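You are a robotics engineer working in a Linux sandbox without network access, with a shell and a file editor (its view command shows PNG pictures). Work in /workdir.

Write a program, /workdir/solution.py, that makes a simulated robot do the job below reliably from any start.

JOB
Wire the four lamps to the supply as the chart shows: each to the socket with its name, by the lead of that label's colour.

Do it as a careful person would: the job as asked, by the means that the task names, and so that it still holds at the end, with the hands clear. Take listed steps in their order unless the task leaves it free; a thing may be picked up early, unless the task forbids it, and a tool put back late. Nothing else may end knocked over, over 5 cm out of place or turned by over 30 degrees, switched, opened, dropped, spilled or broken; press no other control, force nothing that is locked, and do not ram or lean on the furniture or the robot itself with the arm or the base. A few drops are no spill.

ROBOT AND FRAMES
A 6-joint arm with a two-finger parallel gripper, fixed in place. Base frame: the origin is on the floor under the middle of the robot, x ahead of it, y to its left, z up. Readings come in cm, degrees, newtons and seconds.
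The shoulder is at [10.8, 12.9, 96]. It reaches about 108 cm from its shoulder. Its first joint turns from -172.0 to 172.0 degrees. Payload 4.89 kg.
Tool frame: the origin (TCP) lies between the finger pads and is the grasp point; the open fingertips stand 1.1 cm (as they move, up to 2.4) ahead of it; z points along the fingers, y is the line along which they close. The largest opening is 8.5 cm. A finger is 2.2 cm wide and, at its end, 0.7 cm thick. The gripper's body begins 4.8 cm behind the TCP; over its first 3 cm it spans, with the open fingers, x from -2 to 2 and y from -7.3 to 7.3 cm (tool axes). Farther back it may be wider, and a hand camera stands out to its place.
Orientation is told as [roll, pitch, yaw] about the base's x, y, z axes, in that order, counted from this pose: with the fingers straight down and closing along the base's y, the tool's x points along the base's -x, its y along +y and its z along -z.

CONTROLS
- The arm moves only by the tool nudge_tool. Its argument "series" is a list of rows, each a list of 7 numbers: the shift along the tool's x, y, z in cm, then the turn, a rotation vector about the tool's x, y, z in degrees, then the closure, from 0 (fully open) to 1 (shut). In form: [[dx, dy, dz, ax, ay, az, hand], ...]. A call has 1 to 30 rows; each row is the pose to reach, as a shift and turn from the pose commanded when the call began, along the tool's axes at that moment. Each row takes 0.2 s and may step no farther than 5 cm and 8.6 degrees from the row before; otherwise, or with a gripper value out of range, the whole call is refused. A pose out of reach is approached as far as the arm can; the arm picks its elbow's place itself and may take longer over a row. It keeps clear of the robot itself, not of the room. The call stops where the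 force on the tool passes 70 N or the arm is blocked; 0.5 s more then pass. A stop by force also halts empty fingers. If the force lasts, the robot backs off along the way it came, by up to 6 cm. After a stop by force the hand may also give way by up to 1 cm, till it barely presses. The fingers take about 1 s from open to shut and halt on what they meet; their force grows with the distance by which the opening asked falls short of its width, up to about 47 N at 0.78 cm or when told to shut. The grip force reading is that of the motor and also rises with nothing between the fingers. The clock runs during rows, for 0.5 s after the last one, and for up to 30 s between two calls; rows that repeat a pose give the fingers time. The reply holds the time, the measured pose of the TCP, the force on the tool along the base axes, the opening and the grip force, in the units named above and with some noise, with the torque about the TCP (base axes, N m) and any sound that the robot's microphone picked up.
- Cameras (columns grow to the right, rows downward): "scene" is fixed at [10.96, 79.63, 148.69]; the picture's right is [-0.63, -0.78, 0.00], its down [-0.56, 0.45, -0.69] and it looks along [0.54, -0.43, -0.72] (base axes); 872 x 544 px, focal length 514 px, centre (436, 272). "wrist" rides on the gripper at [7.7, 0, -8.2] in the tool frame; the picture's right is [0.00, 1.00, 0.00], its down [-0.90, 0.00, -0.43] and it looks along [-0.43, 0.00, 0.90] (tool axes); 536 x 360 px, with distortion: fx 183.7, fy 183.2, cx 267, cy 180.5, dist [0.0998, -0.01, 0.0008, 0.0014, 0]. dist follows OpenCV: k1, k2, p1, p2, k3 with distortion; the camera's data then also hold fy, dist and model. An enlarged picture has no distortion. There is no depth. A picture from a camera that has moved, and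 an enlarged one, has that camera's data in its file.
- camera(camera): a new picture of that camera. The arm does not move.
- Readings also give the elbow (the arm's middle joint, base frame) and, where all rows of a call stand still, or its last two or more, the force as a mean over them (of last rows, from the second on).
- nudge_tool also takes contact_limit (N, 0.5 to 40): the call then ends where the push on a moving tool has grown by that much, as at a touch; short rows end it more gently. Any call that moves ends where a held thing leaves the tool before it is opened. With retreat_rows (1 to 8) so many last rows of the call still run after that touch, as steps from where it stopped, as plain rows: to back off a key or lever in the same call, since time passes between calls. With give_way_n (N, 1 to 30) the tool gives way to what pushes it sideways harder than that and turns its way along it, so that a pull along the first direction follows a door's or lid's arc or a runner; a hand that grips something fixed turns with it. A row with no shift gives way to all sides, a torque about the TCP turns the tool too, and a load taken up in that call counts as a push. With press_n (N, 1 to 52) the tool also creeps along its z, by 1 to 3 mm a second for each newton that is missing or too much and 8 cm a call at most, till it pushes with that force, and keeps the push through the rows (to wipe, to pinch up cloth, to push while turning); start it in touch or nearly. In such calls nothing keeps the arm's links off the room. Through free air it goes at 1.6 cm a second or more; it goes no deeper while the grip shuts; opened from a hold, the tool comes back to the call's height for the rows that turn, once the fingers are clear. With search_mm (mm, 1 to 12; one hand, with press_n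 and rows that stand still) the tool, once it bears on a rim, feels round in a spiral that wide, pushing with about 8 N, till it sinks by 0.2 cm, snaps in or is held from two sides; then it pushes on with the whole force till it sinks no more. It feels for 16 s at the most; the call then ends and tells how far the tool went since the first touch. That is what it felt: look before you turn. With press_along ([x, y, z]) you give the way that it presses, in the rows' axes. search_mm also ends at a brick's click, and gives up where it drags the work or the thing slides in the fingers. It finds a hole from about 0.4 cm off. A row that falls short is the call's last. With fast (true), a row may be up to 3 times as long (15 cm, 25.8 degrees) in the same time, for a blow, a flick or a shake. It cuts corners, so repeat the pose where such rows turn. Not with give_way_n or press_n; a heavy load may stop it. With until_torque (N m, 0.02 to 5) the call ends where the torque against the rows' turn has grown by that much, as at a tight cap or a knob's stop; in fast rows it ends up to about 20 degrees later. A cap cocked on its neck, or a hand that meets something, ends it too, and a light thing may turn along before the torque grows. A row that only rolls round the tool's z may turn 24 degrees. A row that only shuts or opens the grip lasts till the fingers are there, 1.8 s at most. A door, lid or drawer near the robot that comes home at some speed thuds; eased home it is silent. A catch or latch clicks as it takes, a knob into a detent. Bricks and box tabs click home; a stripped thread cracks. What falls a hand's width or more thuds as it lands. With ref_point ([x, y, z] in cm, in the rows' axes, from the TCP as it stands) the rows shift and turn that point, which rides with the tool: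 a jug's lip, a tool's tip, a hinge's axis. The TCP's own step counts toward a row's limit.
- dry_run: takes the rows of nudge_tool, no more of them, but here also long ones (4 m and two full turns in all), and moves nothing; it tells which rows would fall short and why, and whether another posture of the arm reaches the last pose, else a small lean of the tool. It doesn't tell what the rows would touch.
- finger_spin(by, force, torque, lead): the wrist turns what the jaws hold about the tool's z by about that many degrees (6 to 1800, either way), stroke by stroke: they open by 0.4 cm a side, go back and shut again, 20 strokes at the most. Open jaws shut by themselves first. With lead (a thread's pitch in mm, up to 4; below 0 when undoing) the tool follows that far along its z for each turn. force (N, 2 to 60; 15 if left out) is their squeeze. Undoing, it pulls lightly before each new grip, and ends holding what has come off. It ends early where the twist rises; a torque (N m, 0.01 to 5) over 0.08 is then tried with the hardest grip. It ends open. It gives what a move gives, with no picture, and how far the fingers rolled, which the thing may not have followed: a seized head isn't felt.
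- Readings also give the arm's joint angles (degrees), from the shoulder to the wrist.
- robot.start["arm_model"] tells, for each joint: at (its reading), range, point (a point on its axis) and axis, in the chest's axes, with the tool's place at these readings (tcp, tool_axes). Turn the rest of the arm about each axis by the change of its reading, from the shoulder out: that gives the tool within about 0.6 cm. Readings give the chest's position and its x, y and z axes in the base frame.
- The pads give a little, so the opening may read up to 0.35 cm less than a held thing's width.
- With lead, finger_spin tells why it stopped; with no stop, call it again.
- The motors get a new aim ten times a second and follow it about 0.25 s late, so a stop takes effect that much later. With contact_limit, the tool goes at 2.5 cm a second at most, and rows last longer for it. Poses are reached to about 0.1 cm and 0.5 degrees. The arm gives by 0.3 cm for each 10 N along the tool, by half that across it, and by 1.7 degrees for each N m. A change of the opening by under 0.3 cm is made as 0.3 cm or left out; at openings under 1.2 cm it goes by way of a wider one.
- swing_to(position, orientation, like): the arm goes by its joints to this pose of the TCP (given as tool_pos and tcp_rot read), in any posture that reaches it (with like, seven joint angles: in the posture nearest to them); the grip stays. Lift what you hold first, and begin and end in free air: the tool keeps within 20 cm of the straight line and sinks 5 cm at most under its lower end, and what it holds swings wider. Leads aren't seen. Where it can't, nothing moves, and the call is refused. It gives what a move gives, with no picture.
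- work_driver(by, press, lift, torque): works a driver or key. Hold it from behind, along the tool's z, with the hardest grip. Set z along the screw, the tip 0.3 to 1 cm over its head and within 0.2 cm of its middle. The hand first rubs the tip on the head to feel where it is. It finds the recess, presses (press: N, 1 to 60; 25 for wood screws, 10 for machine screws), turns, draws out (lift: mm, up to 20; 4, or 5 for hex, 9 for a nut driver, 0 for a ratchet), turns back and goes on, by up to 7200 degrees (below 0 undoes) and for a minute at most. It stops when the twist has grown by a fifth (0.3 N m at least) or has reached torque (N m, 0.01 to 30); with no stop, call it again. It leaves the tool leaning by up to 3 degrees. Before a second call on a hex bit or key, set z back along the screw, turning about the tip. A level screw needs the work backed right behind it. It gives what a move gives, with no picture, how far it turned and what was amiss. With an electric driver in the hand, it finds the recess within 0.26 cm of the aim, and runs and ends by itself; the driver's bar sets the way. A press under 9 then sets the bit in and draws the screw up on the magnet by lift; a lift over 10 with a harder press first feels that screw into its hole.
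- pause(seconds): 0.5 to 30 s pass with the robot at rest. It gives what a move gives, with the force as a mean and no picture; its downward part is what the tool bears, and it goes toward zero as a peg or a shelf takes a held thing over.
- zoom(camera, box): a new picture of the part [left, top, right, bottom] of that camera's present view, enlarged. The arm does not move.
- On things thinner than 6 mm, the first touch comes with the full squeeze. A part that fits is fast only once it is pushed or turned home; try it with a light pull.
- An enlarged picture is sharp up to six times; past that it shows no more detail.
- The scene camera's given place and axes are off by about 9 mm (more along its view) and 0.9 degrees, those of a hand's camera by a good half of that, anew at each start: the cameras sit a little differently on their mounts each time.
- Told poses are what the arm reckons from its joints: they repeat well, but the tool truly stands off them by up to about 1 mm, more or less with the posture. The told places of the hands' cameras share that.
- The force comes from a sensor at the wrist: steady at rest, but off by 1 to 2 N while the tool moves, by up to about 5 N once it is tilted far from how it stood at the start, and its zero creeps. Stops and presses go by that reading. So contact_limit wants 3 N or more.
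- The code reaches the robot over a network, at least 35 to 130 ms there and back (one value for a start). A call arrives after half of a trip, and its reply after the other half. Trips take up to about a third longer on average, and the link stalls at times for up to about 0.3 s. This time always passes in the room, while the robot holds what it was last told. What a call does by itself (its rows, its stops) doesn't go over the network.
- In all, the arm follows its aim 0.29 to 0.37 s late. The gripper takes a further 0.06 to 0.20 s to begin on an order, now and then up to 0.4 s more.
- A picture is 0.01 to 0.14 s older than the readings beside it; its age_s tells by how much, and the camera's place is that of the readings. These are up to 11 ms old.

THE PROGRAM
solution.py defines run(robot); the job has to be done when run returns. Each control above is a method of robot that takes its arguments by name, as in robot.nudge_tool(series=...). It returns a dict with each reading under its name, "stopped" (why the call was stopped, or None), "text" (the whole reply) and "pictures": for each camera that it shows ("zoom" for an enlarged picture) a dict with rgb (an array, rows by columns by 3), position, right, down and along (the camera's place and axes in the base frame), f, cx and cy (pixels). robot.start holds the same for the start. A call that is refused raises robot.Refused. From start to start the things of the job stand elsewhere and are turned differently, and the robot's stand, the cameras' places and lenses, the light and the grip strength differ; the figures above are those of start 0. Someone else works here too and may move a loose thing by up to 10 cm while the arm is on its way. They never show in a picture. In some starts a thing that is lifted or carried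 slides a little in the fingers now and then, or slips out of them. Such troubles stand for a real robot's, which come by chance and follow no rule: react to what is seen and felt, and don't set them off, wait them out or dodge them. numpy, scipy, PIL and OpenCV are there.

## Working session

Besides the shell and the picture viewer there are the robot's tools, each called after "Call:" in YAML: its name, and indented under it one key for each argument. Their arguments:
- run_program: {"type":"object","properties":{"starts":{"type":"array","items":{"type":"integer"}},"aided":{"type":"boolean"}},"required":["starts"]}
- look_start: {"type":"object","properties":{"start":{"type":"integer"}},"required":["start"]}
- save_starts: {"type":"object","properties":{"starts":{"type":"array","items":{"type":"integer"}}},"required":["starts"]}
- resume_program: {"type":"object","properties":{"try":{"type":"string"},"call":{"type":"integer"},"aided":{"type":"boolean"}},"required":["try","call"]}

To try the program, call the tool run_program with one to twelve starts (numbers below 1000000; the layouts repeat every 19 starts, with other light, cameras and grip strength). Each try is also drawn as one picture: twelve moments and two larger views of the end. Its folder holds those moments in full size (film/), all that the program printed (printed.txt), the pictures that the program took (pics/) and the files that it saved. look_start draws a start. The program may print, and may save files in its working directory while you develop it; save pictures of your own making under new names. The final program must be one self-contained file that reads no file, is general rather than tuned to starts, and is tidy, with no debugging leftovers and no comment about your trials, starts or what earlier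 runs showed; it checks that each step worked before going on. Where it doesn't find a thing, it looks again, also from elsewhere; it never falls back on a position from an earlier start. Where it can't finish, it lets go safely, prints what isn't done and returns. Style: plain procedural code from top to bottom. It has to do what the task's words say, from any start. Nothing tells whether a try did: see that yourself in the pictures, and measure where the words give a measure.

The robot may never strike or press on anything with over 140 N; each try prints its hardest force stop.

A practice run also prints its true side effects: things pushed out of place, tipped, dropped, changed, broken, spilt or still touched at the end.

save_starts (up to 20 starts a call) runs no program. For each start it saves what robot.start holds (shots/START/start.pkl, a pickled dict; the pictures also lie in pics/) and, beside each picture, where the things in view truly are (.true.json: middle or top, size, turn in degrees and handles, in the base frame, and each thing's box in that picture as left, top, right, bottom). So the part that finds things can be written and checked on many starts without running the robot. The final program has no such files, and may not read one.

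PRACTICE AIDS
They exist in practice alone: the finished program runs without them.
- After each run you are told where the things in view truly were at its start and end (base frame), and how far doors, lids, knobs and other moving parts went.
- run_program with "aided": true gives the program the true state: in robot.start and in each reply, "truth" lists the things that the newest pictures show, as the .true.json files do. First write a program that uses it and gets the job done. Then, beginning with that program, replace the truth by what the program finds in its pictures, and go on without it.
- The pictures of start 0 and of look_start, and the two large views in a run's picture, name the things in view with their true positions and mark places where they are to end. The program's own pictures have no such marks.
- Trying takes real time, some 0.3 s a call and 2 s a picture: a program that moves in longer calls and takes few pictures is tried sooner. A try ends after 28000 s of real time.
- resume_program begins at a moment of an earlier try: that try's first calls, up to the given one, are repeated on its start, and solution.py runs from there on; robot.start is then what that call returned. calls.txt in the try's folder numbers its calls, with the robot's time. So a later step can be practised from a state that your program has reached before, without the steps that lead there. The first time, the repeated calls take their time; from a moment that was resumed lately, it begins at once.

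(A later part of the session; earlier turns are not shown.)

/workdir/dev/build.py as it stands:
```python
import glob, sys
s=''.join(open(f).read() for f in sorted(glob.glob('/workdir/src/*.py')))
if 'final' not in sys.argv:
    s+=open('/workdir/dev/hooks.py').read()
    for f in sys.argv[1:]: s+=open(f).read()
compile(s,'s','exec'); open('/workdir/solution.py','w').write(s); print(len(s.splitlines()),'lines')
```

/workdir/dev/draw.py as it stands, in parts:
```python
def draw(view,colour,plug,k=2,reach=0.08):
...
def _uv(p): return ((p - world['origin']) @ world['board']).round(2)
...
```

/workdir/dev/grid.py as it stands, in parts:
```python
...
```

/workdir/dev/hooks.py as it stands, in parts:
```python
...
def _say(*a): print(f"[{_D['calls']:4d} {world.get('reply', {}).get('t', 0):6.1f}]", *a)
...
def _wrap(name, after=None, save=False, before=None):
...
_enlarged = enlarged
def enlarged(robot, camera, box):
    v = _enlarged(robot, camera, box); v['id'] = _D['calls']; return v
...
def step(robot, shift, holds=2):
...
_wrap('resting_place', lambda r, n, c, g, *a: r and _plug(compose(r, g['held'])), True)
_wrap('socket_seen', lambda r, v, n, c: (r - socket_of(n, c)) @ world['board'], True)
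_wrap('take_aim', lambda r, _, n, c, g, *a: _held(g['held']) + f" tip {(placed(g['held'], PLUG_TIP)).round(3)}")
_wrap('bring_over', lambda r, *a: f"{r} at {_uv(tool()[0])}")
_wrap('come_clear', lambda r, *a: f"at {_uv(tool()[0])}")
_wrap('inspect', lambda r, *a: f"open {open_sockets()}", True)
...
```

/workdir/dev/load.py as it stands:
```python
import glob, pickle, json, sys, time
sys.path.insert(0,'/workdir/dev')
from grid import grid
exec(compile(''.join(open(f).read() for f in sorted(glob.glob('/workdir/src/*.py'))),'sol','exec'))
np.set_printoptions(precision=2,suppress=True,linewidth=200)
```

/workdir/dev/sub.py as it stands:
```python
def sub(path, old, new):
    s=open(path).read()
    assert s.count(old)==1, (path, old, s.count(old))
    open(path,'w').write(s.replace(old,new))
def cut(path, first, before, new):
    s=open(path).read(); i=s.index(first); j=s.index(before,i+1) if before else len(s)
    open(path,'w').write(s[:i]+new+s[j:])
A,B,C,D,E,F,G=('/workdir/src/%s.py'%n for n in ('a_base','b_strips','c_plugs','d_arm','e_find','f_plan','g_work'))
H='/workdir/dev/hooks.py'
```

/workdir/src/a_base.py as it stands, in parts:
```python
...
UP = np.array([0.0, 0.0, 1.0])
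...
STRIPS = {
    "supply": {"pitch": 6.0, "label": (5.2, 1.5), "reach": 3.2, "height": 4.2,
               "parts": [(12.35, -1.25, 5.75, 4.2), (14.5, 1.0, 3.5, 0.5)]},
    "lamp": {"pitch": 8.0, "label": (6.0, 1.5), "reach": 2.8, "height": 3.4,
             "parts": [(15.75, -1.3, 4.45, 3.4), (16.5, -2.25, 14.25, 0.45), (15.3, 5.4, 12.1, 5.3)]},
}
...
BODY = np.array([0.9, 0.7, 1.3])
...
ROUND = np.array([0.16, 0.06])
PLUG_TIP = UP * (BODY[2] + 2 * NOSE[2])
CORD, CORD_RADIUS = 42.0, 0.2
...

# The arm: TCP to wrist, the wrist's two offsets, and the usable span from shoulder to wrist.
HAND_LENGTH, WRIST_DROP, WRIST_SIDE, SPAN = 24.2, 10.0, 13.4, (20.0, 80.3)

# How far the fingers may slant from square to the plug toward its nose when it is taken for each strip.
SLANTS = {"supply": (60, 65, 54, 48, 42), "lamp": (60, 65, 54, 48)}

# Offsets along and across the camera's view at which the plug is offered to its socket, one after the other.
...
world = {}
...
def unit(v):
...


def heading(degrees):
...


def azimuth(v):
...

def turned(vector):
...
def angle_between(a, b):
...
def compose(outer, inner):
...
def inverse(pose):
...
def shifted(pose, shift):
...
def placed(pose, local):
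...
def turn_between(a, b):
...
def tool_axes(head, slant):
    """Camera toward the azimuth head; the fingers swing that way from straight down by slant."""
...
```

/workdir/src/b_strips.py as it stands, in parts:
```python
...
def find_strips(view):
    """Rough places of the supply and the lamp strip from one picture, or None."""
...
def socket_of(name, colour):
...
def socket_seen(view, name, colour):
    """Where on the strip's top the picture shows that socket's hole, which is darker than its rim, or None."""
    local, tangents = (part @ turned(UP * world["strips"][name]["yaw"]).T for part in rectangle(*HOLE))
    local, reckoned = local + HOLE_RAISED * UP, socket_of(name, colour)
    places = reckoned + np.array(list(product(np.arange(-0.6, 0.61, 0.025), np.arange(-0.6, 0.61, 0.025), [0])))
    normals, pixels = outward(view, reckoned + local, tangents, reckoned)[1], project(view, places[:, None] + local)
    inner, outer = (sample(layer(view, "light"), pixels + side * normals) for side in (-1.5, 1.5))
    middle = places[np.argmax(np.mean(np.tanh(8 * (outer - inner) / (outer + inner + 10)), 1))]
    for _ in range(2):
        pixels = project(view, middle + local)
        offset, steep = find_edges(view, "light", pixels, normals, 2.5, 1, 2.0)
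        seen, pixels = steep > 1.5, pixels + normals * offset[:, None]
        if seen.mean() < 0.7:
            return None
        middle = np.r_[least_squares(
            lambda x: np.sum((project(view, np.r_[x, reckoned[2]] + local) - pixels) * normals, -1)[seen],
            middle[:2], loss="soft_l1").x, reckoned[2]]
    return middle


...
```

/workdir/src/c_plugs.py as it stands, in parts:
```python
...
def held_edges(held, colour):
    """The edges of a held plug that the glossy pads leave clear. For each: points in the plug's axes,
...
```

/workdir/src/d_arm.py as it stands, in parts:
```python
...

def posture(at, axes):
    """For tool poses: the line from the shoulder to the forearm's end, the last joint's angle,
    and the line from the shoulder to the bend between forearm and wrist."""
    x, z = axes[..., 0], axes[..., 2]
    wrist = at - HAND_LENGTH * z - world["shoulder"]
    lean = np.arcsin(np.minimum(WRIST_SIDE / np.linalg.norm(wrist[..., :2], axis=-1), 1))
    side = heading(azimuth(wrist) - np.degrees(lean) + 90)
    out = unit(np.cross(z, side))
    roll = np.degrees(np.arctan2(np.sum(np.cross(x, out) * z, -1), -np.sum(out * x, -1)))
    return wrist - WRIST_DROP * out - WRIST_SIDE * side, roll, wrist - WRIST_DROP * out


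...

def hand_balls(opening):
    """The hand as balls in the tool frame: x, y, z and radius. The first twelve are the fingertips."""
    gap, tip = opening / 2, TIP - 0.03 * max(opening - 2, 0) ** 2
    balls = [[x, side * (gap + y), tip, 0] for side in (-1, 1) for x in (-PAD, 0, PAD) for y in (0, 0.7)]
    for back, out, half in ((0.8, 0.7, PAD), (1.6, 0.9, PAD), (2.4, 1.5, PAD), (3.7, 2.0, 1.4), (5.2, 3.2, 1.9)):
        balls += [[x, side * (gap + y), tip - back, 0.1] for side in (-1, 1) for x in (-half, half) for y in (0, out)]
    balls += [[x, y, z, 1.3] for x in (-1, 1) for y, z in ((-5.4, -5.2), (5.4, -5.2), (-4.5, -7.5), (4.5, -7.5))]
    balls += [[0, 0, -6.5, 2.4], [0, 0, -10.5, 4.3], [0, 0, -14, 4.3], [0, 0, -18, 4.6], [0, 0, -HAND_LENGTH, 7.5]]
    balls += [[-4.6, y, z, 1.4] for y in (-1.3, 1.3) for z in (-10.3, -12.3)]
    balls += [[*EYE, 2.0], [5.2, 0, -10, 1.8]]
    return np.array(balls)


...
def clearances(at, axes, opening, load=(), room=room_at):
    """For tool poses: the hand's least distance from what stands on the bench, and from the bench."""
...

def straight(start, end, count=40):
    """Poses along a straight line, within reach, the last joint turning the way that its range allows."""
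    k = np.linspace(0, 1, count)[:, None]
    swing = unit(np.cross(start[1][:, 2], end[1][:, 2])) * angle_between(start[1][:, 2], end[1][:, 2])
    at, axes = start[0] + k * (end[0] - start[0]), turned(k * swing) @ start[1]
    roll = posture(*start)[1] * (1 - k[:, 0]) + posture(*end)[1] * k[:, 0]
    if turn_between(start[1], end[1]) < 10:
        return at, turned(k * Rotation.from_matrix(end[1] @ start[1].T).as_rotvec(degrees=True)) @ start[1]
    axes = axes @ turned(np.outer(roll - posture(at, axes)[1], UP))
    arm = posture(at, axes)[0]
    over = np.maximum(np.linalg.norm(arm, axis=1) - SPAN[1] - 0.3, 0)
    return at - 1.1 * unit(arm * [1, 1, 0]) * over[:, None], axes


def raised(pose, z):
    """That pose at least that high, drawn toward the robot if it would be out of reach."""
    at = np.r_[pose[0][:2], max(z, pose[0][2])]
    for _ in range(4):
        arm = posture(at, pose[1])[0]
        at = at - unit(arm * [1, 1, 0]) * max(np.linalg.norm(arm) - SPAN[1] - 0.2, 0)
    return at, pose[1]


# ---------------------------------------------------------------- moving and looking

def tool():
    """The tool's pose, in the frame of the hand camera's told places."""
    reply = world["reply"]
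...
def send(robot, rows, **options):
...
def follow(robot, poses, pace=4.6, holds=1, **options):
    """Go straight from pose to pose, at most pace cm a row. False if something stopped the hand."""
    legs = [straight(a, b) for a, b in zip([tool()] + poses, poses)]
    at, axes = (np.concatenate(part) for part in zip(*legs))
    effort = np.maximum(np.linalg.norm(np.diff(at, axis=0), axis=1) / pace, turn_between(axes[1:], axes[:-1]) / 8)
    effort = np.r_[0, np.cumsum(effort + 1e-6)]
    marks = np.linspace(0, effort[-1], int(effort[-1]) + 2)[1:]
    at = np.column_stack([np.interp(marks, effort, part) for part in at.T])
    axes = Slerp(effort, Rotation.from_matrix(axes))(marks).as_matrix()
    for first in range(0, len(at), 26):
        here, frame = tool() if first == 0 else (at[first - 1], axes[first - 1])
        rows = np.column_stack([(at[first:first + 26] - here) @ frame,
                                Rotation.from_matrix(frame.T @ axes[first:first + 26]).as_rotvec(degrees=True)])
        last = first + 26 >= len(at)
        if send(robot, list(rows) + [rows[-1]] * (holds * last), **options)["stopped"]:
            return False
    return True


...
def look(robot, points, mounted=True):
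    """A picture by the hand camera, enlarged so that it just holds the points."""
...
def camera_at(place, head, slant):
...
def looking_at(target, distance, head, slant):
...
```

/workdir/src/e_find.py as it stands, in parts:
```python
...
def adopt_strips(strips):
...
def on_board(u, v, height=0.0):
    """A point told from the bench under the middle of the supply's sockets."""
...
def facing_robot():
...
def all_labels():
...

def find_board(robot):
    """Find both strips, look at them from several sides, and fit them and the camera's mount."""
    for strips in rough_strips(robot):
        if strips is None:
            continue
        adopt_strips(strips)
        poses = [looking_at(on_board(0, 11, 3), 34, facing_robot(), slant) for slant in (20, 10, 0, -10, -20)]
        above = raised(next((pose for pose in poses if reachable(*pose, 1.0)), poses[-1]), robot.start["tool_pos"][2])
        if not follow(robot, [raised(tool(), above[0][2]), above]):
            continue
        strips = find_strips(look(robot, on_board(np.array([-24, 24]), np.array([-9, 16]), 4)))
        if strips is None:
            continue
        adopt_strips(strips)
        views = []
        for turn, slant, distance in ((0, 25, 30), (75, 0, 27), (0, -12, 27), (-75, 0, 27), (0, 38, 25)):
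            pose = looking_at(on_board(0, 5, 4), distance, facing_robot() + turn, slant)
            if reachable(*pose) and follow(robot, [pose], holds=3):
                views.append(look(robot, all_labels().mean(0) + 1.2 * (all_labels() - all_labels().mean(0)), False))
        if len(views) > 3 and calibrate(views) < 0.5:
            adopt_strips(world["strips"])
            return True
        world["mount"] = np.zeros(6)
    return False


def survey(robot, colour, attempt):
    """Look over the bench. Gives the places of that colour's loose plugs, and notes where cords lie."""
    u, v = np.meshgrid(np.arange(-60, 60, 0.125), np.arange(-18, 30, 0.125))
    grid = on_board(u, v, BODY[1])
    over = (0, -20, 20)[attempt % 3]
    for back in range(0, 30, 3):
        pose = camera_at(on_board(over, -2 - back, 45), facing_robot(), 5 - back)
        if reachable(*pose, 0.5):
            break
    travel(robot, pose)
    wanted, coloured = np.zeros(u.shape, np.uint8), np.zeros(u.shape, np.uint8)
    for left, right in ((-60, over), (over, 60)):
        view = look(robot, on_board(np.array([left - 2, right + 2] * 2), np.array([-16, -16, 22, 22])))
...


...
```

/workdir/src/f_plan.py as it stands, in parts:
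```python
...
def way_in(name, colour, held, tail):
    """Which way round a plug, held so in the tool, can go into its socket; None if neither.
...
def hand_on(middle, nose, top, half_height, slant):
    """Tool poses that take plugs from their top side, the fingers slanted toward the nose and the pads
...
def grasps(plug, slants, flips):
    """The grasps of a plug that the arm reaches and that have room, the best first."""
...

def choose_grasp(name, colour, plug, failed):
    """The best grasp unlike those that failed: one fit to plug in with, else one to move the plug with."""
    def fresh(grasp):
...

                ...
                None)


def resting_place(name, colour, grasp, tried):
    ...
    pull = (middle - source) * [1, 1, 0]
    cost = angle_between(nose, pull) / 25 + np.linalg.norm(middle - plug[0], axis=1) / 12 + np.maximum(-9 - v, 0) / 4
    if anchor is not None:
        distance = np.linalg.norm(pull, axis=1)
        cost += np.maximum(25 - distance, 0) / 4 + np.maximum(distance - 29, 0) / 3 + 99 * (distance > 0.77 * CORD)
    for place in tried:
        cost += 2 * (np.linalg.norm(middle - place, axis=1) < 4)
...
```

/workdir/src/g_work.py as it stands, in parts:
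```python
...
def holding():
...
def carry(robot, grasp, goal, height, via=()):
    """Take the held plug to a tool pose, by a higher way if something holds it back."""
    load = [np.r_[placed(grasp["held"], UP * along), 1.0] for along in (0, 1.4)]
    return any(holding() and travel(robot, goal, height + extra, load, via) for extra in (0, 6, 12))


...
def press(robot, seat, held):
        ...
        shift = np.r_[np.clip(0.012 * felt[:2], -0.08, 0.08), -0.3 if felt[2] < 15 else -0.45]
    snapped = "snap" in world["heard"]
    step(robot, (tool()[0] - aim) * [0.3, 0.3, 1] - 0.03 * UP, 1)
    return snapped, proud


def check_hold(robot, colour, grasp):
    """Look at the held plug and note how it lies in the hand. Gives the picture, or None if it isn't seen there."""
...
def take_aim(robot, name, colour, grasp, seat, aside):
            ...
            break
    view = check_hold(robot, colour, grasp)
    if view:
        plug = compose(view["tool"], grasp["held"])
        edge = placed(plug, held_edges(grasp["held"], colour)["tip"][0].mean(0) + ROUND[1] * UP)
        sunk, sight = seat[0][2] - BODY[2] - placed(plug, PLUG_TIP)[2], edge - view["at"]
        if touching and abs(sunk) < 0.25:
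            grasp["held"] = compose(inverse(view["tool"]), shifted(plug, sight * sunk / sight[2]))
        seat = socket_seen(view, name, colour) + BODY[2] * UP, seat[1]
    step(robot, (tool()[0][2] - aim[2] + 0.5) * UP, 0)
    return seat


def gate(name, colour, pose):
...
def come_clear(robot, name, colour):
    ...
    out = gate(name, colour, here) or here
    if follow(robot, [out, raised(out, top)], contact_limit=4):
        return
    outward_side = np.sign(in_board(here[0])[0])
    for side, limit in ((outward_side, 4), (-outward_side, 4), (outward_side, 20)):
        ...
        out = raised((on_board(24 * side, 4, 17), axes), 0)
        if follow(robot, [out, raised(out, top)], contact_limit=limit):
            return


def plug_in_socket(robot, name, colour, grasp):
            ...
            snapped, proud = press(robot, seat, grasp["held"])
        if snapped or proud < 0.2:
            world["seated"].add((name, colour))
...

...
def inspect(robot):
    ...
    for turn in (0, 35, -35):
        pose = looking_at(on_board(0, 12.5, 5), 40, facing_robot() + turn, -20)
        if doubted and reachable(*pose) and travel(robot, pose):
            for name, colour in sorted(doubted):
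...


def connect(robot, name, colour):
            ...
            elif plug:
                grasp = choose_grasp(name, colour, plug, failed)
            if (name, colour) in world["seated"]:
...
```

```bash
cd /workdir && python3 - <<'EOF'
exec(open('/workdir/dev/load.py').read())
out,st=pickle.load(open('runs/019_start2/dry.pkl','rb')); world.update(st)
import re
rows=[]
for pose,text,par in out:
    at,axes=pose
    arm,roll,bend=posture(at,axes)
    wrist=at-HAND_LENGTH*axes[:,2]-world['shoulder']
    lean=np.arcsin(min(WRIST_SIDE/np.linalg.norm(wrist[:2]),1)); fw=heading(azimuth(wrist)-np.degrees(lean)); side=np.cross(UP,fw)
    r=arm@fw; z=arm[2]
    least=max(16.3,np.sqrt(max(39.2**2-(41.9-z)**2,0))-7.4)
    rows.append((r-least,r,z,angle_between(axes[:,2],side),'every' in text, 'body' in text, np.linalg.norm(wrist[:2]), roll))
R=np.array(rows,float)
ok=R[:,4]>0
print((R[ok,0]<0).sum(), ok.sum(), (~ok).sum())
print(R[ok][np.argsort(R[ok,0])][:30])
im=np.full((700,800,3),255,np.uint8)
for m,r,z,a,o,b,_,_ in R:
    cv2.circle(im,(int(100+r*10),int(400-z*10)),4,(0,160,0) if o else (0,0,255),-1)
for z in np.arange(-25,38,0.2):
    least=max(16.3,np.sqrt(max(39.2**2-(41.9-z)**2,0))-7.4); cv2.circle(im,(int(100+least*10),int(400-z*10)),1,(0,0,0),-1)
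cv2.line(im,(100,0),(100,700),(200,200,200)); cv2.line(im,(0,400),(800,400),(200,200,200))
cv2.imwrite('dev/v.png',im)
EOF
```

```text
69 208 52
[[ -26.28    4.12   31.53   49.47    1.      0.     19.45  -97.07]
 [ -25.14    0.86   21.38   36.38    1.      0.     17.24  -94.  ]
 [ -20.85    9.84   32.64   71.58    1.      0.     23.68  -50.5 ]
 [ -20.41    4.12   19.17   69.65    1.      0.     16.92  -15.36]
 [ -19.08    6.16   20.19   40.48    1.      0.     19.63 -132.72]
 [ -18.97    8.34   23.69   52.86    1.      0.     22.63  -76.44]
 [ -18.35    7.57   21.25   55.71    1.      0.     22.09  -86.15]
 [ -18.17    4.54   16.81   40.67    1.      0.     18.51  -47.63]
 [ -16.32   12.99   28.15   50.61    1.      0.     26.28  -65.81]
 [ -16.05    8.68   19.45   38.99    1.      0.     22.35  -61.33]
 [ -15.43    8.56   18.43   85.6     1.      0.     21.93   -8.07]
 [ -15.32   13.59   27.14   76.61    1.      0.     26.8   -39.16]
 [ -15.14   15.6    32.84   82.27    1.      0.     28.4   -21.04]
 [ -14.66   14.47   27.69   37.01    1.      0.     27.7  -105.05]
 [ -13.56   10.     17.85   87.44    1.      0.     23.43   -6.05]
 [ -13.16   14.69   24.74   84.93    1.      0.     27.4   -11.81]
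 [ -13.15   10.62   18.13   49.01    1.      0.     23.25 -134.73]
 [ -13.11   10.75   18.25   32.71    1.      0.     24.64  -81.97]
 [ -12.83   17.14   30.05   56.61    1.      0.     30.27  -92.01]
 [ -12.6    11.82   19.01   73.19    1.      0.     25.43  -54.14]
 [ -12.49   18.13   32.34   68.2     1.      0.     31.07 -110.44]
 [ -12.19   10.64   16.94   40.47    1.      0.     24.41 -106.17]
 [ -11.94   16.97   27.11   73.53    1.      0.     29.82  -47.23]
 [ -11.12   10.69   15.76   48.65    1.      0.     23.44  -47.33]
 [ -10.91   19.55   31.74   82.3     1.      0.     32.18  -28.18]
 [ -10.87   18.94   29.58   68.68    1.      0.     31.68  -59.  ]
 [ -10.61   19.52   30.57   43.14    1.      0.     31.93 -115.19]
 [ -10.52   15.7    21.74   51.36    1.      0.     27.32  -40.8 ]
 [  -9.84   18.77   26.4    37.63    1.      0.     31.2  -114.51]
 [  -9.64   20.8    31.65   73.37    1.      0.     33.06  -38.88]]
```

View /workdir/dev/v.png

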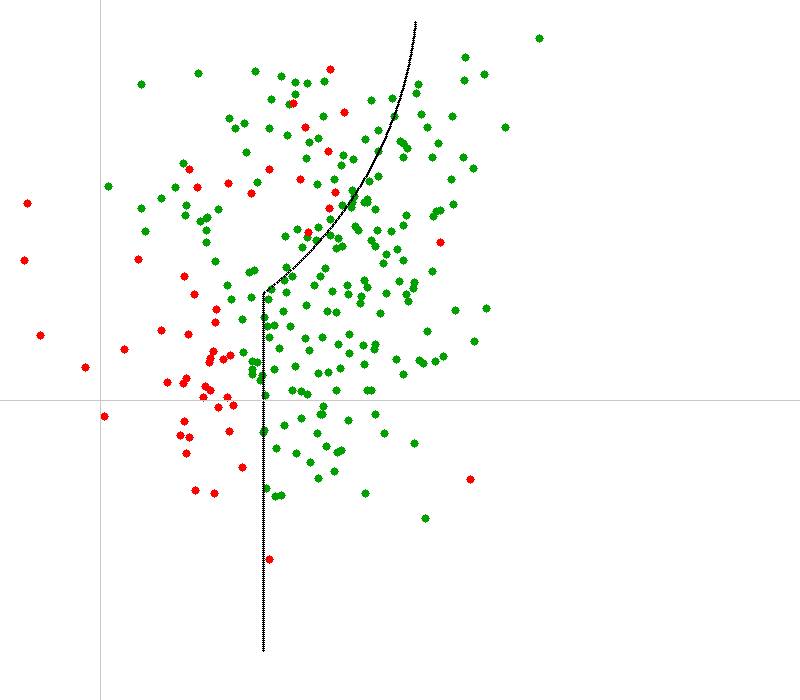

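```bash
cd /workdir && python3 - <<'EOF'
exec(open('/workdir/dev/sub.py').read())
sub(A,'''# The arm: TCP to wrist, the wrist's two offsets, and the usable span from shoulder to wrist.
HAND_LENGTH, WRIST_DROP, WRIST_SIDE, SPAN = 24.2, 10.0, 13.4, (20.0, 80.3)

# How far the fingers may slant from square to the plug toward its nose when it is taken for each strip.
SLANTS = {"supply": (60, 65, 54, 48, 42), "lamp": (60, 65, 54, 48)}
''','''# The arm: its two long links, TCP to wrist, the wrist's two offsets, and the usable span of the two links.
UPPER_ARM, FOREARM, HAND_LENGTH, WRIST_DROP, WRIST_SIDE, SPAN = 41.9, 39.2, 24.2, 10.0, 13.4, 80.3

# How far the fingers slant from square to the plug toward its nose when it is taken to be plugged in, best first.
SLANTS = (60, 65, 54, 48, 42)
''')
cut(D,'def posture(','def hand_balls(','''def arm_plane(at, axes):
    """For tool poses: the line from the shoulder to the wrist, and the arm's level ways ahead and to its side."""
    wrist = at - HAND_LENGTH * axes[..., 2] - world["shoulder"]
    lean = np.arcsin(np.minimum(WRIST_SIDE / np.linalg.norm(wrist[..., :2], axis=-1), 1))
    bearing = azimuth(wrist) - np.degrees(lean)
    return wrist, heading(bearing), heading(bearing + 90)


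def posture(at, axes):
    """For tool poses: the line from the shoulder to the forearm's end, the last joint's angle,
    and the line from the shoulder to the bend between forearm and wrist."""
    x, z = axes[..., 0], axes[..., 2]
    wrist, _, side = arm_plane(at, axes)
    out = unit(np.cross(z, side))
    roll = np.degrees(np.arctan2(np.sum(np.cross(x, out) * z, -1), -np.sum(out * x, -1)))
    return wrist - WRIST_DROP * out - WRIST_SIDE * side, roll, wrist - WRIST_DROP * out


def shortfall(at, axes, spare=0.0):
    """The level shift that brings tool poses within the arm's span and clear of its own stand and upper arm."""
    arm, ahead = posture(at, axes)[0], arm_plane(at, axes)[1]
    distance, height = np.sum(arm * ahead, -1), arm[..., 2]
    least = np.maximum(np.sqrt(np.maximum(FOREARM ** 2 - (UPPER_ARM - height) ** 2, 0)) - 7.4, 16.3) + spare
    most = np.sqrt(np.maximum((SPAN - spare) ** 2 - height ** 2, 0))
    return ahead * (np.clip(distance, least, most) - distance)[..., None]


def reachable(at, axes, spare=0.0):
    wrist_bend = angle_between(axes[..., 2], arm_plane(at, axes)[2])
    return (~shortfall(at, axes, spare).any(-1) & (np.abs(posture(at, axes)[1]) < 166)
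            & (wrist_bend > 25) & (wrist_bend < 145) & (axes[..., 2, 2] < -0.3))


def within_reach(at, axes, spare=-0.3):
    for _ in range(5):
        at = at + np.clip(shortfall(at, axes, spare), -4, 4)
    return at


''')
cut(D,'def straight(','# ---------------------------------------------------------------- moving and looking','''def straight(start, end, count=40):
    """Poses along a straight line, within reach, the last joint turning the way that its range allows."""
    k = np.linspace(0, 1, count)[:, None]
    at = start[0] + k * (end[0] - start[0])
    if turn_between(start[1], end[1]) < 10:
        axes = turned(k * Rotation.from_matrix(end[1] @ start[1].T).as_rotvec(degrees=True)) @ start[1]
    else:
        swing = unit(np.cross(start[1][:, 2], end[1][:, 2])) * angle_between(start[1][:, 2], end[1][:, 2])
        axes = turned(k * swing) @ start[1]
        roll = posture(*start)[1] * (1 - k[:, 0]) + posture(*end)[1] * k[:, 0]
        axes = axes @ turned(np.outer(roll - posture(within_reach(at, axes), axes)[1], UP))
    detour = within_reach(at, axes) - at
    return at + detour - (1 - k) * detour[0] - k * detour[-1], axes


def raised(pose, z):
    """That pose at least that high, shifted along the arm if it would be out of reach."""
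    return within_reach(np.r_[pose[0][:2], max(z, pose[0][2])], pose[1]), pose[1]


def upright(pose):
    """That pose with the fingers swung to point straight down."""
    z = pose[1][:, 2]
    return pose[0], turned(unit(np.cross(z, -UP)) * angle_between(z, -UP)) @ pose[1]


''')
sub(D,'''at most pace cm a row. False if something stopped the hand."""''','''at most pace cm a row. False if the hand is stopped or falls short."""''')
sub(D,'''        if send(robot, list(rows) + [rows[-1]] * (holds * last), **options)["stopped"]:
            return False
    return True
''','''        if send(robot, list(rows) + [rows[-1]] * (holds * last), **options)["stopped"]:
            return False
    return np.linalg.norm(tool()[0] - at[-1]) < 1 and turn_between(tool()[1], axes[-1]) < 4
''')
EOF
grep -n "SPAN\|SLANTS" src/*.py; grep -n "fell short\|falls short\|short" runs/018_start2/calls.txt | head -5; sed -n 1,6p runs/018_start2/calls.txt | cut -c1-300
```

```text
src/a_base.py:43:UPPER_ARM, FOREARM, HAND_LENGTH, WRIST_DROP, WRIST_SIDE, SPAN = 41.9, 39.2, 24.2, 10.0, 13.4, 80.3
src/a_base.py:46:SLANTS = (60, 65, 54, 48, 42)
src/d_arm.py:28:    most = np.sqrt(np.maximum((SPAN - spare) ** 2 - height ** 2, 0))
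src/f_plan.py:76:    for grasp in grasps(plug, SLANTS[name], (1,))[:60]:
src/f_plan.py:107:    for extra, slant in ((0, SLANTS[name][0]), (1.2, SLANTS[name][-1])):
1 0.2 s zoom
2 3.0 s nudge_tool
3 3.1 s zoom
4 5.0 s nudge_tool
5 5.1 s zoom
6 8.4 s nudge_tool
```

```bash
cd /workdir && grep -v "  step \|  fit " runs/018_start2/printed.txt | cut -c1-190 | tail -60 | head -45; ls runs/018_start2 | grep -v pkl
```

```text
[ 721  809.9] survey -> [] 
[ 724  811.4] survey -> [] 
[ 727  812.9] survey -> [] 
[ 730  814.4] survey -> [] 
[ 733  816.0] survey -> [] 
[ 733  816.0] connect -> ======= lamp yellow False (4.5s)
[ 733  816.0] connect ======= supply blue
[ 736  817.5] survey -> [] 
[ 739  819.0] survey -> [] 
[ 742  820.5] survey -> [] 
[ 745  822.0] survey -> [] 
[ 748  823.5] survey -> [] 
[ 751  825.0] survey -> [] 
[ 754  826.4] survey -> [] 
[ 757  827.9] survey -> [] 
[ 760  829.4] survey -> [] 
[ 763  830.9] survey -> [] 
[ 763  830.9] connect -> ======= supply blue False (3.6s)
[ 763  830.9] connect ======= lamp blue
[ 766  832.4] survey -> [] 
[ 769  834.0] survey -> [] 
[ 772  835.6] survey -> [] 
[ 775  837.1] survey -> [] 
[ 778  838.6] survey -> [] 
[ 781  840.1] survey -> [] 
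[ 784  841.6] survey -> [] 
[ 787  843.2] survey -> [] 
[ 790  844.7] survey -> [] 
[ 793  846.2] survey -> [] 
[ 793  846.2] connect -> ======= lamp blue False (3.9s)
[ 796  849.5] inspect -> open [('lamp', 'red'), ('lamp', 'green'), ('supply', 'red'), ('supply', 'green'), ('supply', 'yellow'), ('lamp', 'yellow'), ('supply', 'blue'), ('lamp', 'blue')] 
[ 796  849.5] connect ======= lamp red
[ 799  850.5] survey -> [] 
[ 802  851.9] survey -> [] 
[ 805  853.4] survey -> [] 
[ 808  855.0] survey -> [[-34.0, 28.2]] 
[ 813  862.0] plug_in -> None 
[ 816  865.0] survey -> [[-2.6, 12.3], [-2.2, 15.3], [7.3, 14.7], [1.4, 21.2]] 
[ 822  872.1] plug_in -> None 
[ 828  879.0] plug_in -> None (1.2s)
[ 834  885.9] plug_in -> None (2.5s)
[ 840  894.2] plug_in -> None 
[ 843  897.2] survey -> [[-12.7, 0.2], [-17.1, 2.8], [2.4, 14.0]] 
[ 849  904.8] plug_in -> [-9.01  0.02  5.48] head 47 down 89 roll 50 | err [0.09 0.03 0.04] tilt 0 (1.3s)
[ 855  912.1] plug_in -> None 
calls.txt
film
film.png
pics
printed.txt
solution.py
```

```bash
cd /workdir && python3 - <<'EOF'
exec(open('/workdir/dev/sub.py').read())
sub(B,'''    places = reckoned + np.array(list(product(np.arange(-0.6, 0.61, 0.025), np.arange(-0.6, 0.61, 0.025), [0])))
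''','''    places = product(np.arange(-0.25, 0.26, 0.025), np.arange(-0.45, 0.46, 0.025), [0])
    places = reckoned + np.array(list(places)) @ world["board"].T
''')
cut(D,'''        last = first + 26 >= len(at)''','def enlarged(','''        last = first + len(rows) - 1
        if send(robot, list(rows) + [rows[-1]] * (holds * (last == len(at) - 1)), **options)["stopped"]:
            return False
        if np.linalg.norm(tool()[0] - at[last]) > 1.2 or turn_between(tool()[1], axes[last]) > 5:
            return False
    return True


def way_over(goal, height, load=(), via=()):
    """Poses that rise, cross at least that high over the bench, clear of all that stands there, and come down.
    The empty hand also keeps over the cords."""
    room = room_at if load else room_from_cords
    for z in world["bench"] + np.arange(height, 42, 2.0):
        poses = [raised(pose, z) for pose in (tool(), *via, goal)]
        at, axes = (np.concatenate(part) for part in zip(*[straight(a, b, 20) for a, b in zip(poses, poses[1:])]))
        if np.min(clearances(at, axes, max(world["opening"], 2), load, room)) > 1.0:
            break
    return poses + [goal]


def travel(robot, goal):
    """Take the empty hand to that pose. If it doesn't get there, set it upright and go by way of the board's middle."""
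    if follow(robot, way_over(goal, 17)):
        return True
    follow(robot, [raised(upright(tool()), world["bench"] + 30)], contact_limit=12)
    return follow(robot, way_over(goal, 30, via=[(on_board(0, 0, 30), tool_axes(facing_robot(), 0))]), contact_limit=12)


''')
sub(G,'''    """Take the held plug to a tool pose, by a higher way if something holds it back."""''','''    """Take the held plug gently to a tool pose, by a higher way if something holds it back."""''')
sub(G,'''    return any(holding() and travel(robot, goal, height + extra, load, via) for extra in (0, 6, 12))''',
'''    return any(holding() and follow(robot, way_over(goal, height + extra, load, via), 2.5, contact_limit=12)
               for extra in (0, 6, 12))''')
cut(G,'''    view = check_hold(robot, colour, grasp)
    if view:''','''    step(robot, (tool()[0][2] - aim[2] + 0.5)''','''    view = check_hold(robot, colour, grasp)
    hole = socket_seen(view, name, colour) if view else None
    seat = socket_of(name, colour) + BODY[2] * UP, seat[1]
    if hole is not None:
        plug = compose(view["tool"], grasp["held"])
        edge = placed(plug, held_edges(grasp["held"], colour)["tip"][0].mean(0) + ROUND[1] * UP)
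        sunk, sight = hole[2] - placed(plug, PLUG_TIP)[2], unit(edge - view["at"])
        if sight[2] < -0.17:
            seat = hole + BODY[2] * UP, seat[1]
            if touching and abs(sunk) < 0.25:
                grasp["held"] = compose(inverse(view["tool"]), shifted(plug, sight * sunk / sight[2]))
''')
sub(G,'''    snapped = "snap" in world["heard"]
    step(robot, (tool()[0] - aim) * [0.3, 0.3, 1] - 0.03 * UP, 1)
    return snapped, proud''','''    step(robot, (tool()[0] - aim) * [0.3, 0.3, 1] - 0.03 * UP, 1)
    return "snap" in world["heard"], proud''')
sub(G,'''        if snapped or proud < 0.2:''','''        if snapped:''')
sub(G,'''    if follow(robot, [out, raised(out, top)], contact_limit=4):
        return
''','''    if follow(robot, [out, raised(out, top - 14), raised(upright(out), top)], contact_limit=4):
        return
''')
sub(G,'''        if follow(robot, [out, raised(out, top)], contact_limit=limit):''','''        if follow(robot, [out, raised(upright(out), top)], contact_limit=limit):''')
sub(G,'''choose_grasp(name, colour, plug, failed)''','''choose_grasp(name, colour, plug, failed, len(tried))''')
sub(F,'''def choose_grasp(name, colour, plug, failed):
    """The best grasp unlike those that failed: one fit to plug in with, else one to move the plug with."""''',
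'''def choose_grasp(name, colour, plug, failed, moves):
    """The best grasp unlike those that failed: one fit to plug in with, else one to move the plug with.
    The more often the plug has been moved, the less slant will do."""''')
sub(F,'''grasps(plug, SLANTS[name], (1,))[:60]''','''grasps(plug, SLANTS[:3 + (moves > 0) + (moves > 2)], (1,))[:60]''')
sub(F,'''    cost = angle_between(nose, pull) / 25 + np.linalg.norm(middle - plug[0], axis=1) / 12 + np.maximum(-9 - v, 0) / 4
    if anchor is not None:
        distance = np.linalg.norm(pull, axis=1)
        cost += np.maximum(25 - distance, 0) / 4 + np.maximum(distance - 29, 0) / 3 + 99 * (distance > 0.77 * CORD)
''','''    cost = np.linalg.norm(middle - plug[0], axis=1) / 12 + np.maximum(-9 - v, 0) / 4
    if anchor is None:
        cost += angle_between(nose, pull) / 25
    else:
        distance, bearing = np.linalg.norm(pull, axis=1), (azimuth(pull) - facing_robot() + 180) % 360 - 180
        cost += np.abs(bearing - np.clip(bearing, -20, 20) - turn) / 15
        cost += np.maximum(25 - distance, 0) / 4 + np.maximum(distance - 31, 0) / 2 + 99 * (distance > 0.83 * CORD)
''')
sub(F,'''    for extra, slant in ((0, SLANTS[name][0]), (1.2, SLANTS[name][-1])):''','''    for extra, slant in ((0, SLANTS[0]), (1, SLANTS[2]), (3, SLANTS[3])):''')
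cut(E,'''        views = []
        for turn, slant, distance''','''        if len(views) > 3''','''        views, labels = [], all_labels()
        for pose in label_viewpoints():
            if follow(robot, [pose], holds=3):
                views.append(look(robot, labels + 0.2 * (labels - labels.mean(0)), False))
''')
sub(E,'''def find_board(robot):''','''def label_viewpoints():
    """Tool poses that show all labels from different sides, each as near to its plan as the arm reaches."""
    poses = []
    for turn, slant, distance in ((0, 25, 30), (75, 0, 27), (0, -12, 27), (-75, 0, 27), (0, 38, 25)):
        choices = [looking_at(on_board(0, 5, 4), distance, facing_robot() + turn, slant - less) for less in range(0, 32, 4)]
        poses += [pose for pose in choices if reachable(*pose)][:1]
    return poses


def find_board(robot):''')
sub(H,'''lambda r, v, n, c: (r - socket_of(n, c)) @ world['board']''','''lambda r, v, n, c: None if r is None else (r - socket_of(n, c)) @ world['board']''')
sub(H,'''_wrap('come_clear',''','''_follow = follow
def follow(robot, poses, *a, **k):
    r = _follow(robot, poses, *a, **k)
    if not r and 'origin' in world and not world['reply'].get('stopped'): _say('  ! fell short', _uv(tool()[0]), 'for', _uv(poses[-1][0]), f"{turn_between(tool()[1], poses[-1][1]):.1f}", world['reply']['joint angles'])
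    return r
_wrap('come_clear',''')
EOF
cat > dev/reach.py <<'EOF'
exec(open('/workdir/dev/load.py').read()); exec(open('dev/draw.py').read())
L=pickle.load(open('dev/layouts.pkl','rb'))
import copy
base=L[0]
def setup(x,y,yaw=-45):
    s=copy.deepcopy(base)
    s['supply']['middle']=np.array([x,y,78.2]); s['supply']['yaw']=yaw
    s['lamp']['middle']=s['supply']['middle']+12.95*heading(yaw+90)-0.8*UP; s['lamp']['yaw']=yaw
    world.clear(); world.update(shoulder=np.array([6,0,96.]),seated=set(),lying=np.zeros((0,3)))
    adopt_strips(s)
SPOTS=[(41,34),(41,42),(44,30),(48,25),(56,26),(60,30),(56,43),(53,47),(46,52),(50,50),(50,38)]
if __name__=='__main__':
  for x,y in SPOTS:
    setup(x,y)
    out=[]
    for turn, slant, distance in ((0, 25, 30), (75, 0, 27), (0, -12, 27), (-75, 0, 27), (0, 38, 25)):
        out.append(next((slant-less for less in range(0,32,4) if reachable(*looking_at(on_board(0,5,4),distance,facing_robot()+turn,slant-less))),None))
    above=[s for s in (20,10,0,-10,-20) if reachable(*looking_at(on_board(0, 11, 3), 34, facing_robot(), s),1.0)]
    sv=[next((back for back in range(0,30,3) if reachable(*camera_at(on_board(over, -2 - back, 45), facing_robot(), 5 - back),0.5)),None) for over in (0,-20,20)]
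    ins=[bool(reachable(*looking_at(on_board(0, 12.5, 5), 40, facing_robot() + turn, -20))) for turn in (0,35,-35)]
    ways={}
    for sl in (65,60,54,48):
      for side in (0,1):
        own_top=np.eye(3)[1-side]
        t=hand_on(np.zeros(3),UP,own_top,BODY[1-side],np.array(float(sl))); held=inverse(t)
        ways[sl,side]=''.join('.' if way_in(n,c,held,on_board(-20,0)) else 'X' for n in STRIPS for c in world['strips'][n]['order'])
    print((x,y),_uv(world['shoulder'])[:2],'cal',out,'above',above,'survey',sv,'inspect',ins,{k:v for k,v in ways.items() if 'X' in v})
EOF
python3 dev/reach.py
```

```text
(41, 34) [ -0.71 -51.99] cal [25, 0, -12, 0, 38] above [20, 10, 0, -10, -20] survey [0, 0, 0] inspect [False, True, True] {}
(41, 42) [  4.95 -57.65] cal [25, 0, -12, 0, 38] above [20, 10, 0, -10, -20] survey [0, 0, 0] inspect [True, True, True] {}
(44, 30) [ -5.66 -51.28] cal [25, 0, -12, 0, 38] above [20, 10, 0, -10, -20] survey [0, 0, 0] inspect [False, True, True] {}
(48, 25) [-12.02 -50.58] cal [25, 0, -12, 0, 38] above [20, 10, 0, -10, -20] survey [0, 0, 0] inspect [False, True, True] {}
(56, 26) [-16.97 -56.94] cal [25, 0, -12, 0, 38] above [20, 10, 0, -10, -20] survey [0, 0, 0] inspect [True, True, True] {}
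(60, 30) [-16.97 -62.6 ] cal [25, 0, -12, 0, 30] above [10, 0, -10, -20] survey [0, 0, 0] inspect [True, True, True] {}
(56, 43) [ -4.95 -68.96] cal [21, 0, -12, 0, 22] above [10, 0, -10, -20] survey [0, 0, 0] inspect [True, True, True] {}
(53, 47) [  0.   -69.67] cal [21, 0, -12, 0, 22] above [10, 0, -10, -20] survey [0, 0, 0] inspect [True, True, True] {}
(46, 52) [  8.49 -68.25] cal [21, 0, -12, 0, 22] above [10, 0, -10, -20] survey [0, 0, 0] inspect [True, True, True] {}
(50, 50) [  4.24 -69.67] cal [21, 0, -12, 0, 22] above [10, 0, -10, -20] survey [0, 0, 0] inspect [True, True, True] {}
(50, 38) [ -4.24 -61.18] cal [25, 0, -12, 0, 34] above [20, 10, 0, -10, -20] survey [0, 0, 0] inspect [True, True, True] {}
```

```bash
cd /workdir && python3 - <<'EOF'
exec(open('/workdir/dev/sub.py').read())
sub(D,'''def within_reach(''','''def first_reachable(poses, spare=0.0):
    return next((pose for pose in poses if reachable(*pose, spare)), None)


def within_reach(''')
cut(E,'def label_viewpoints','def find_board(','')
cut(E,'''        poses = [looking_at(on_board(0, 11, 3)''','''        strips = find_strips(look(robot, on_board''','''        above = first_reachable((looking_at(on_board(0, 11, 3), 34, facing_robot(), slant)
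                                 for slant in range(20, -30, -10)), 1.0)
        if above is None:
            continue
        above = raised(above, robot.start["tool_pos"][2])
        follow(robot, [raised(tool(), above[0][2]), above])
''')
cut(E,'''        for pose in label_viewpoints():''','''                views.append(''','''        for turn, slant, distance in ((0, 25, 30), (75, 0, 27), (0, -12, 27), (-75, 0, 27), (0, 38, 25)):
            pose = first_reachable(looking_at(on_board(0, 5, 4), distance, facing_robot() + turn, slant - less)
                                   for less in range(0, 32, 4))
            if pose and follow(robot, [pose], holds=3):
''')
cut(E,'''    for back in range(0, 30, 3):''','''    wanted, coloured =''','''    pose = first_reachable((camera_at(on_board(over, -2 - back, 45), facing_robot(), 5 - back)
                            for back in range(0, 30, 3)), 0.5)
    if not (pose and travel(robot, pose)):
        return []
''')
sub(G,'''        pose = looking_at(on_board(0, 12.5, 5), 40, facing_robot() + turn, -20)
        if doubted and reachable(*pose) and travel(robot, pose):''','''        pose = first_reachable(looking_at(on_board(0, 12.5, 5), 40, facing_robot() + turn, slant)
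                               for slant in (-20, -15, -10, -5))
        if doubted and pose and travel(robot, pose):''')
EOF
python3 dev/build.py
```

```text
1503 lines
```

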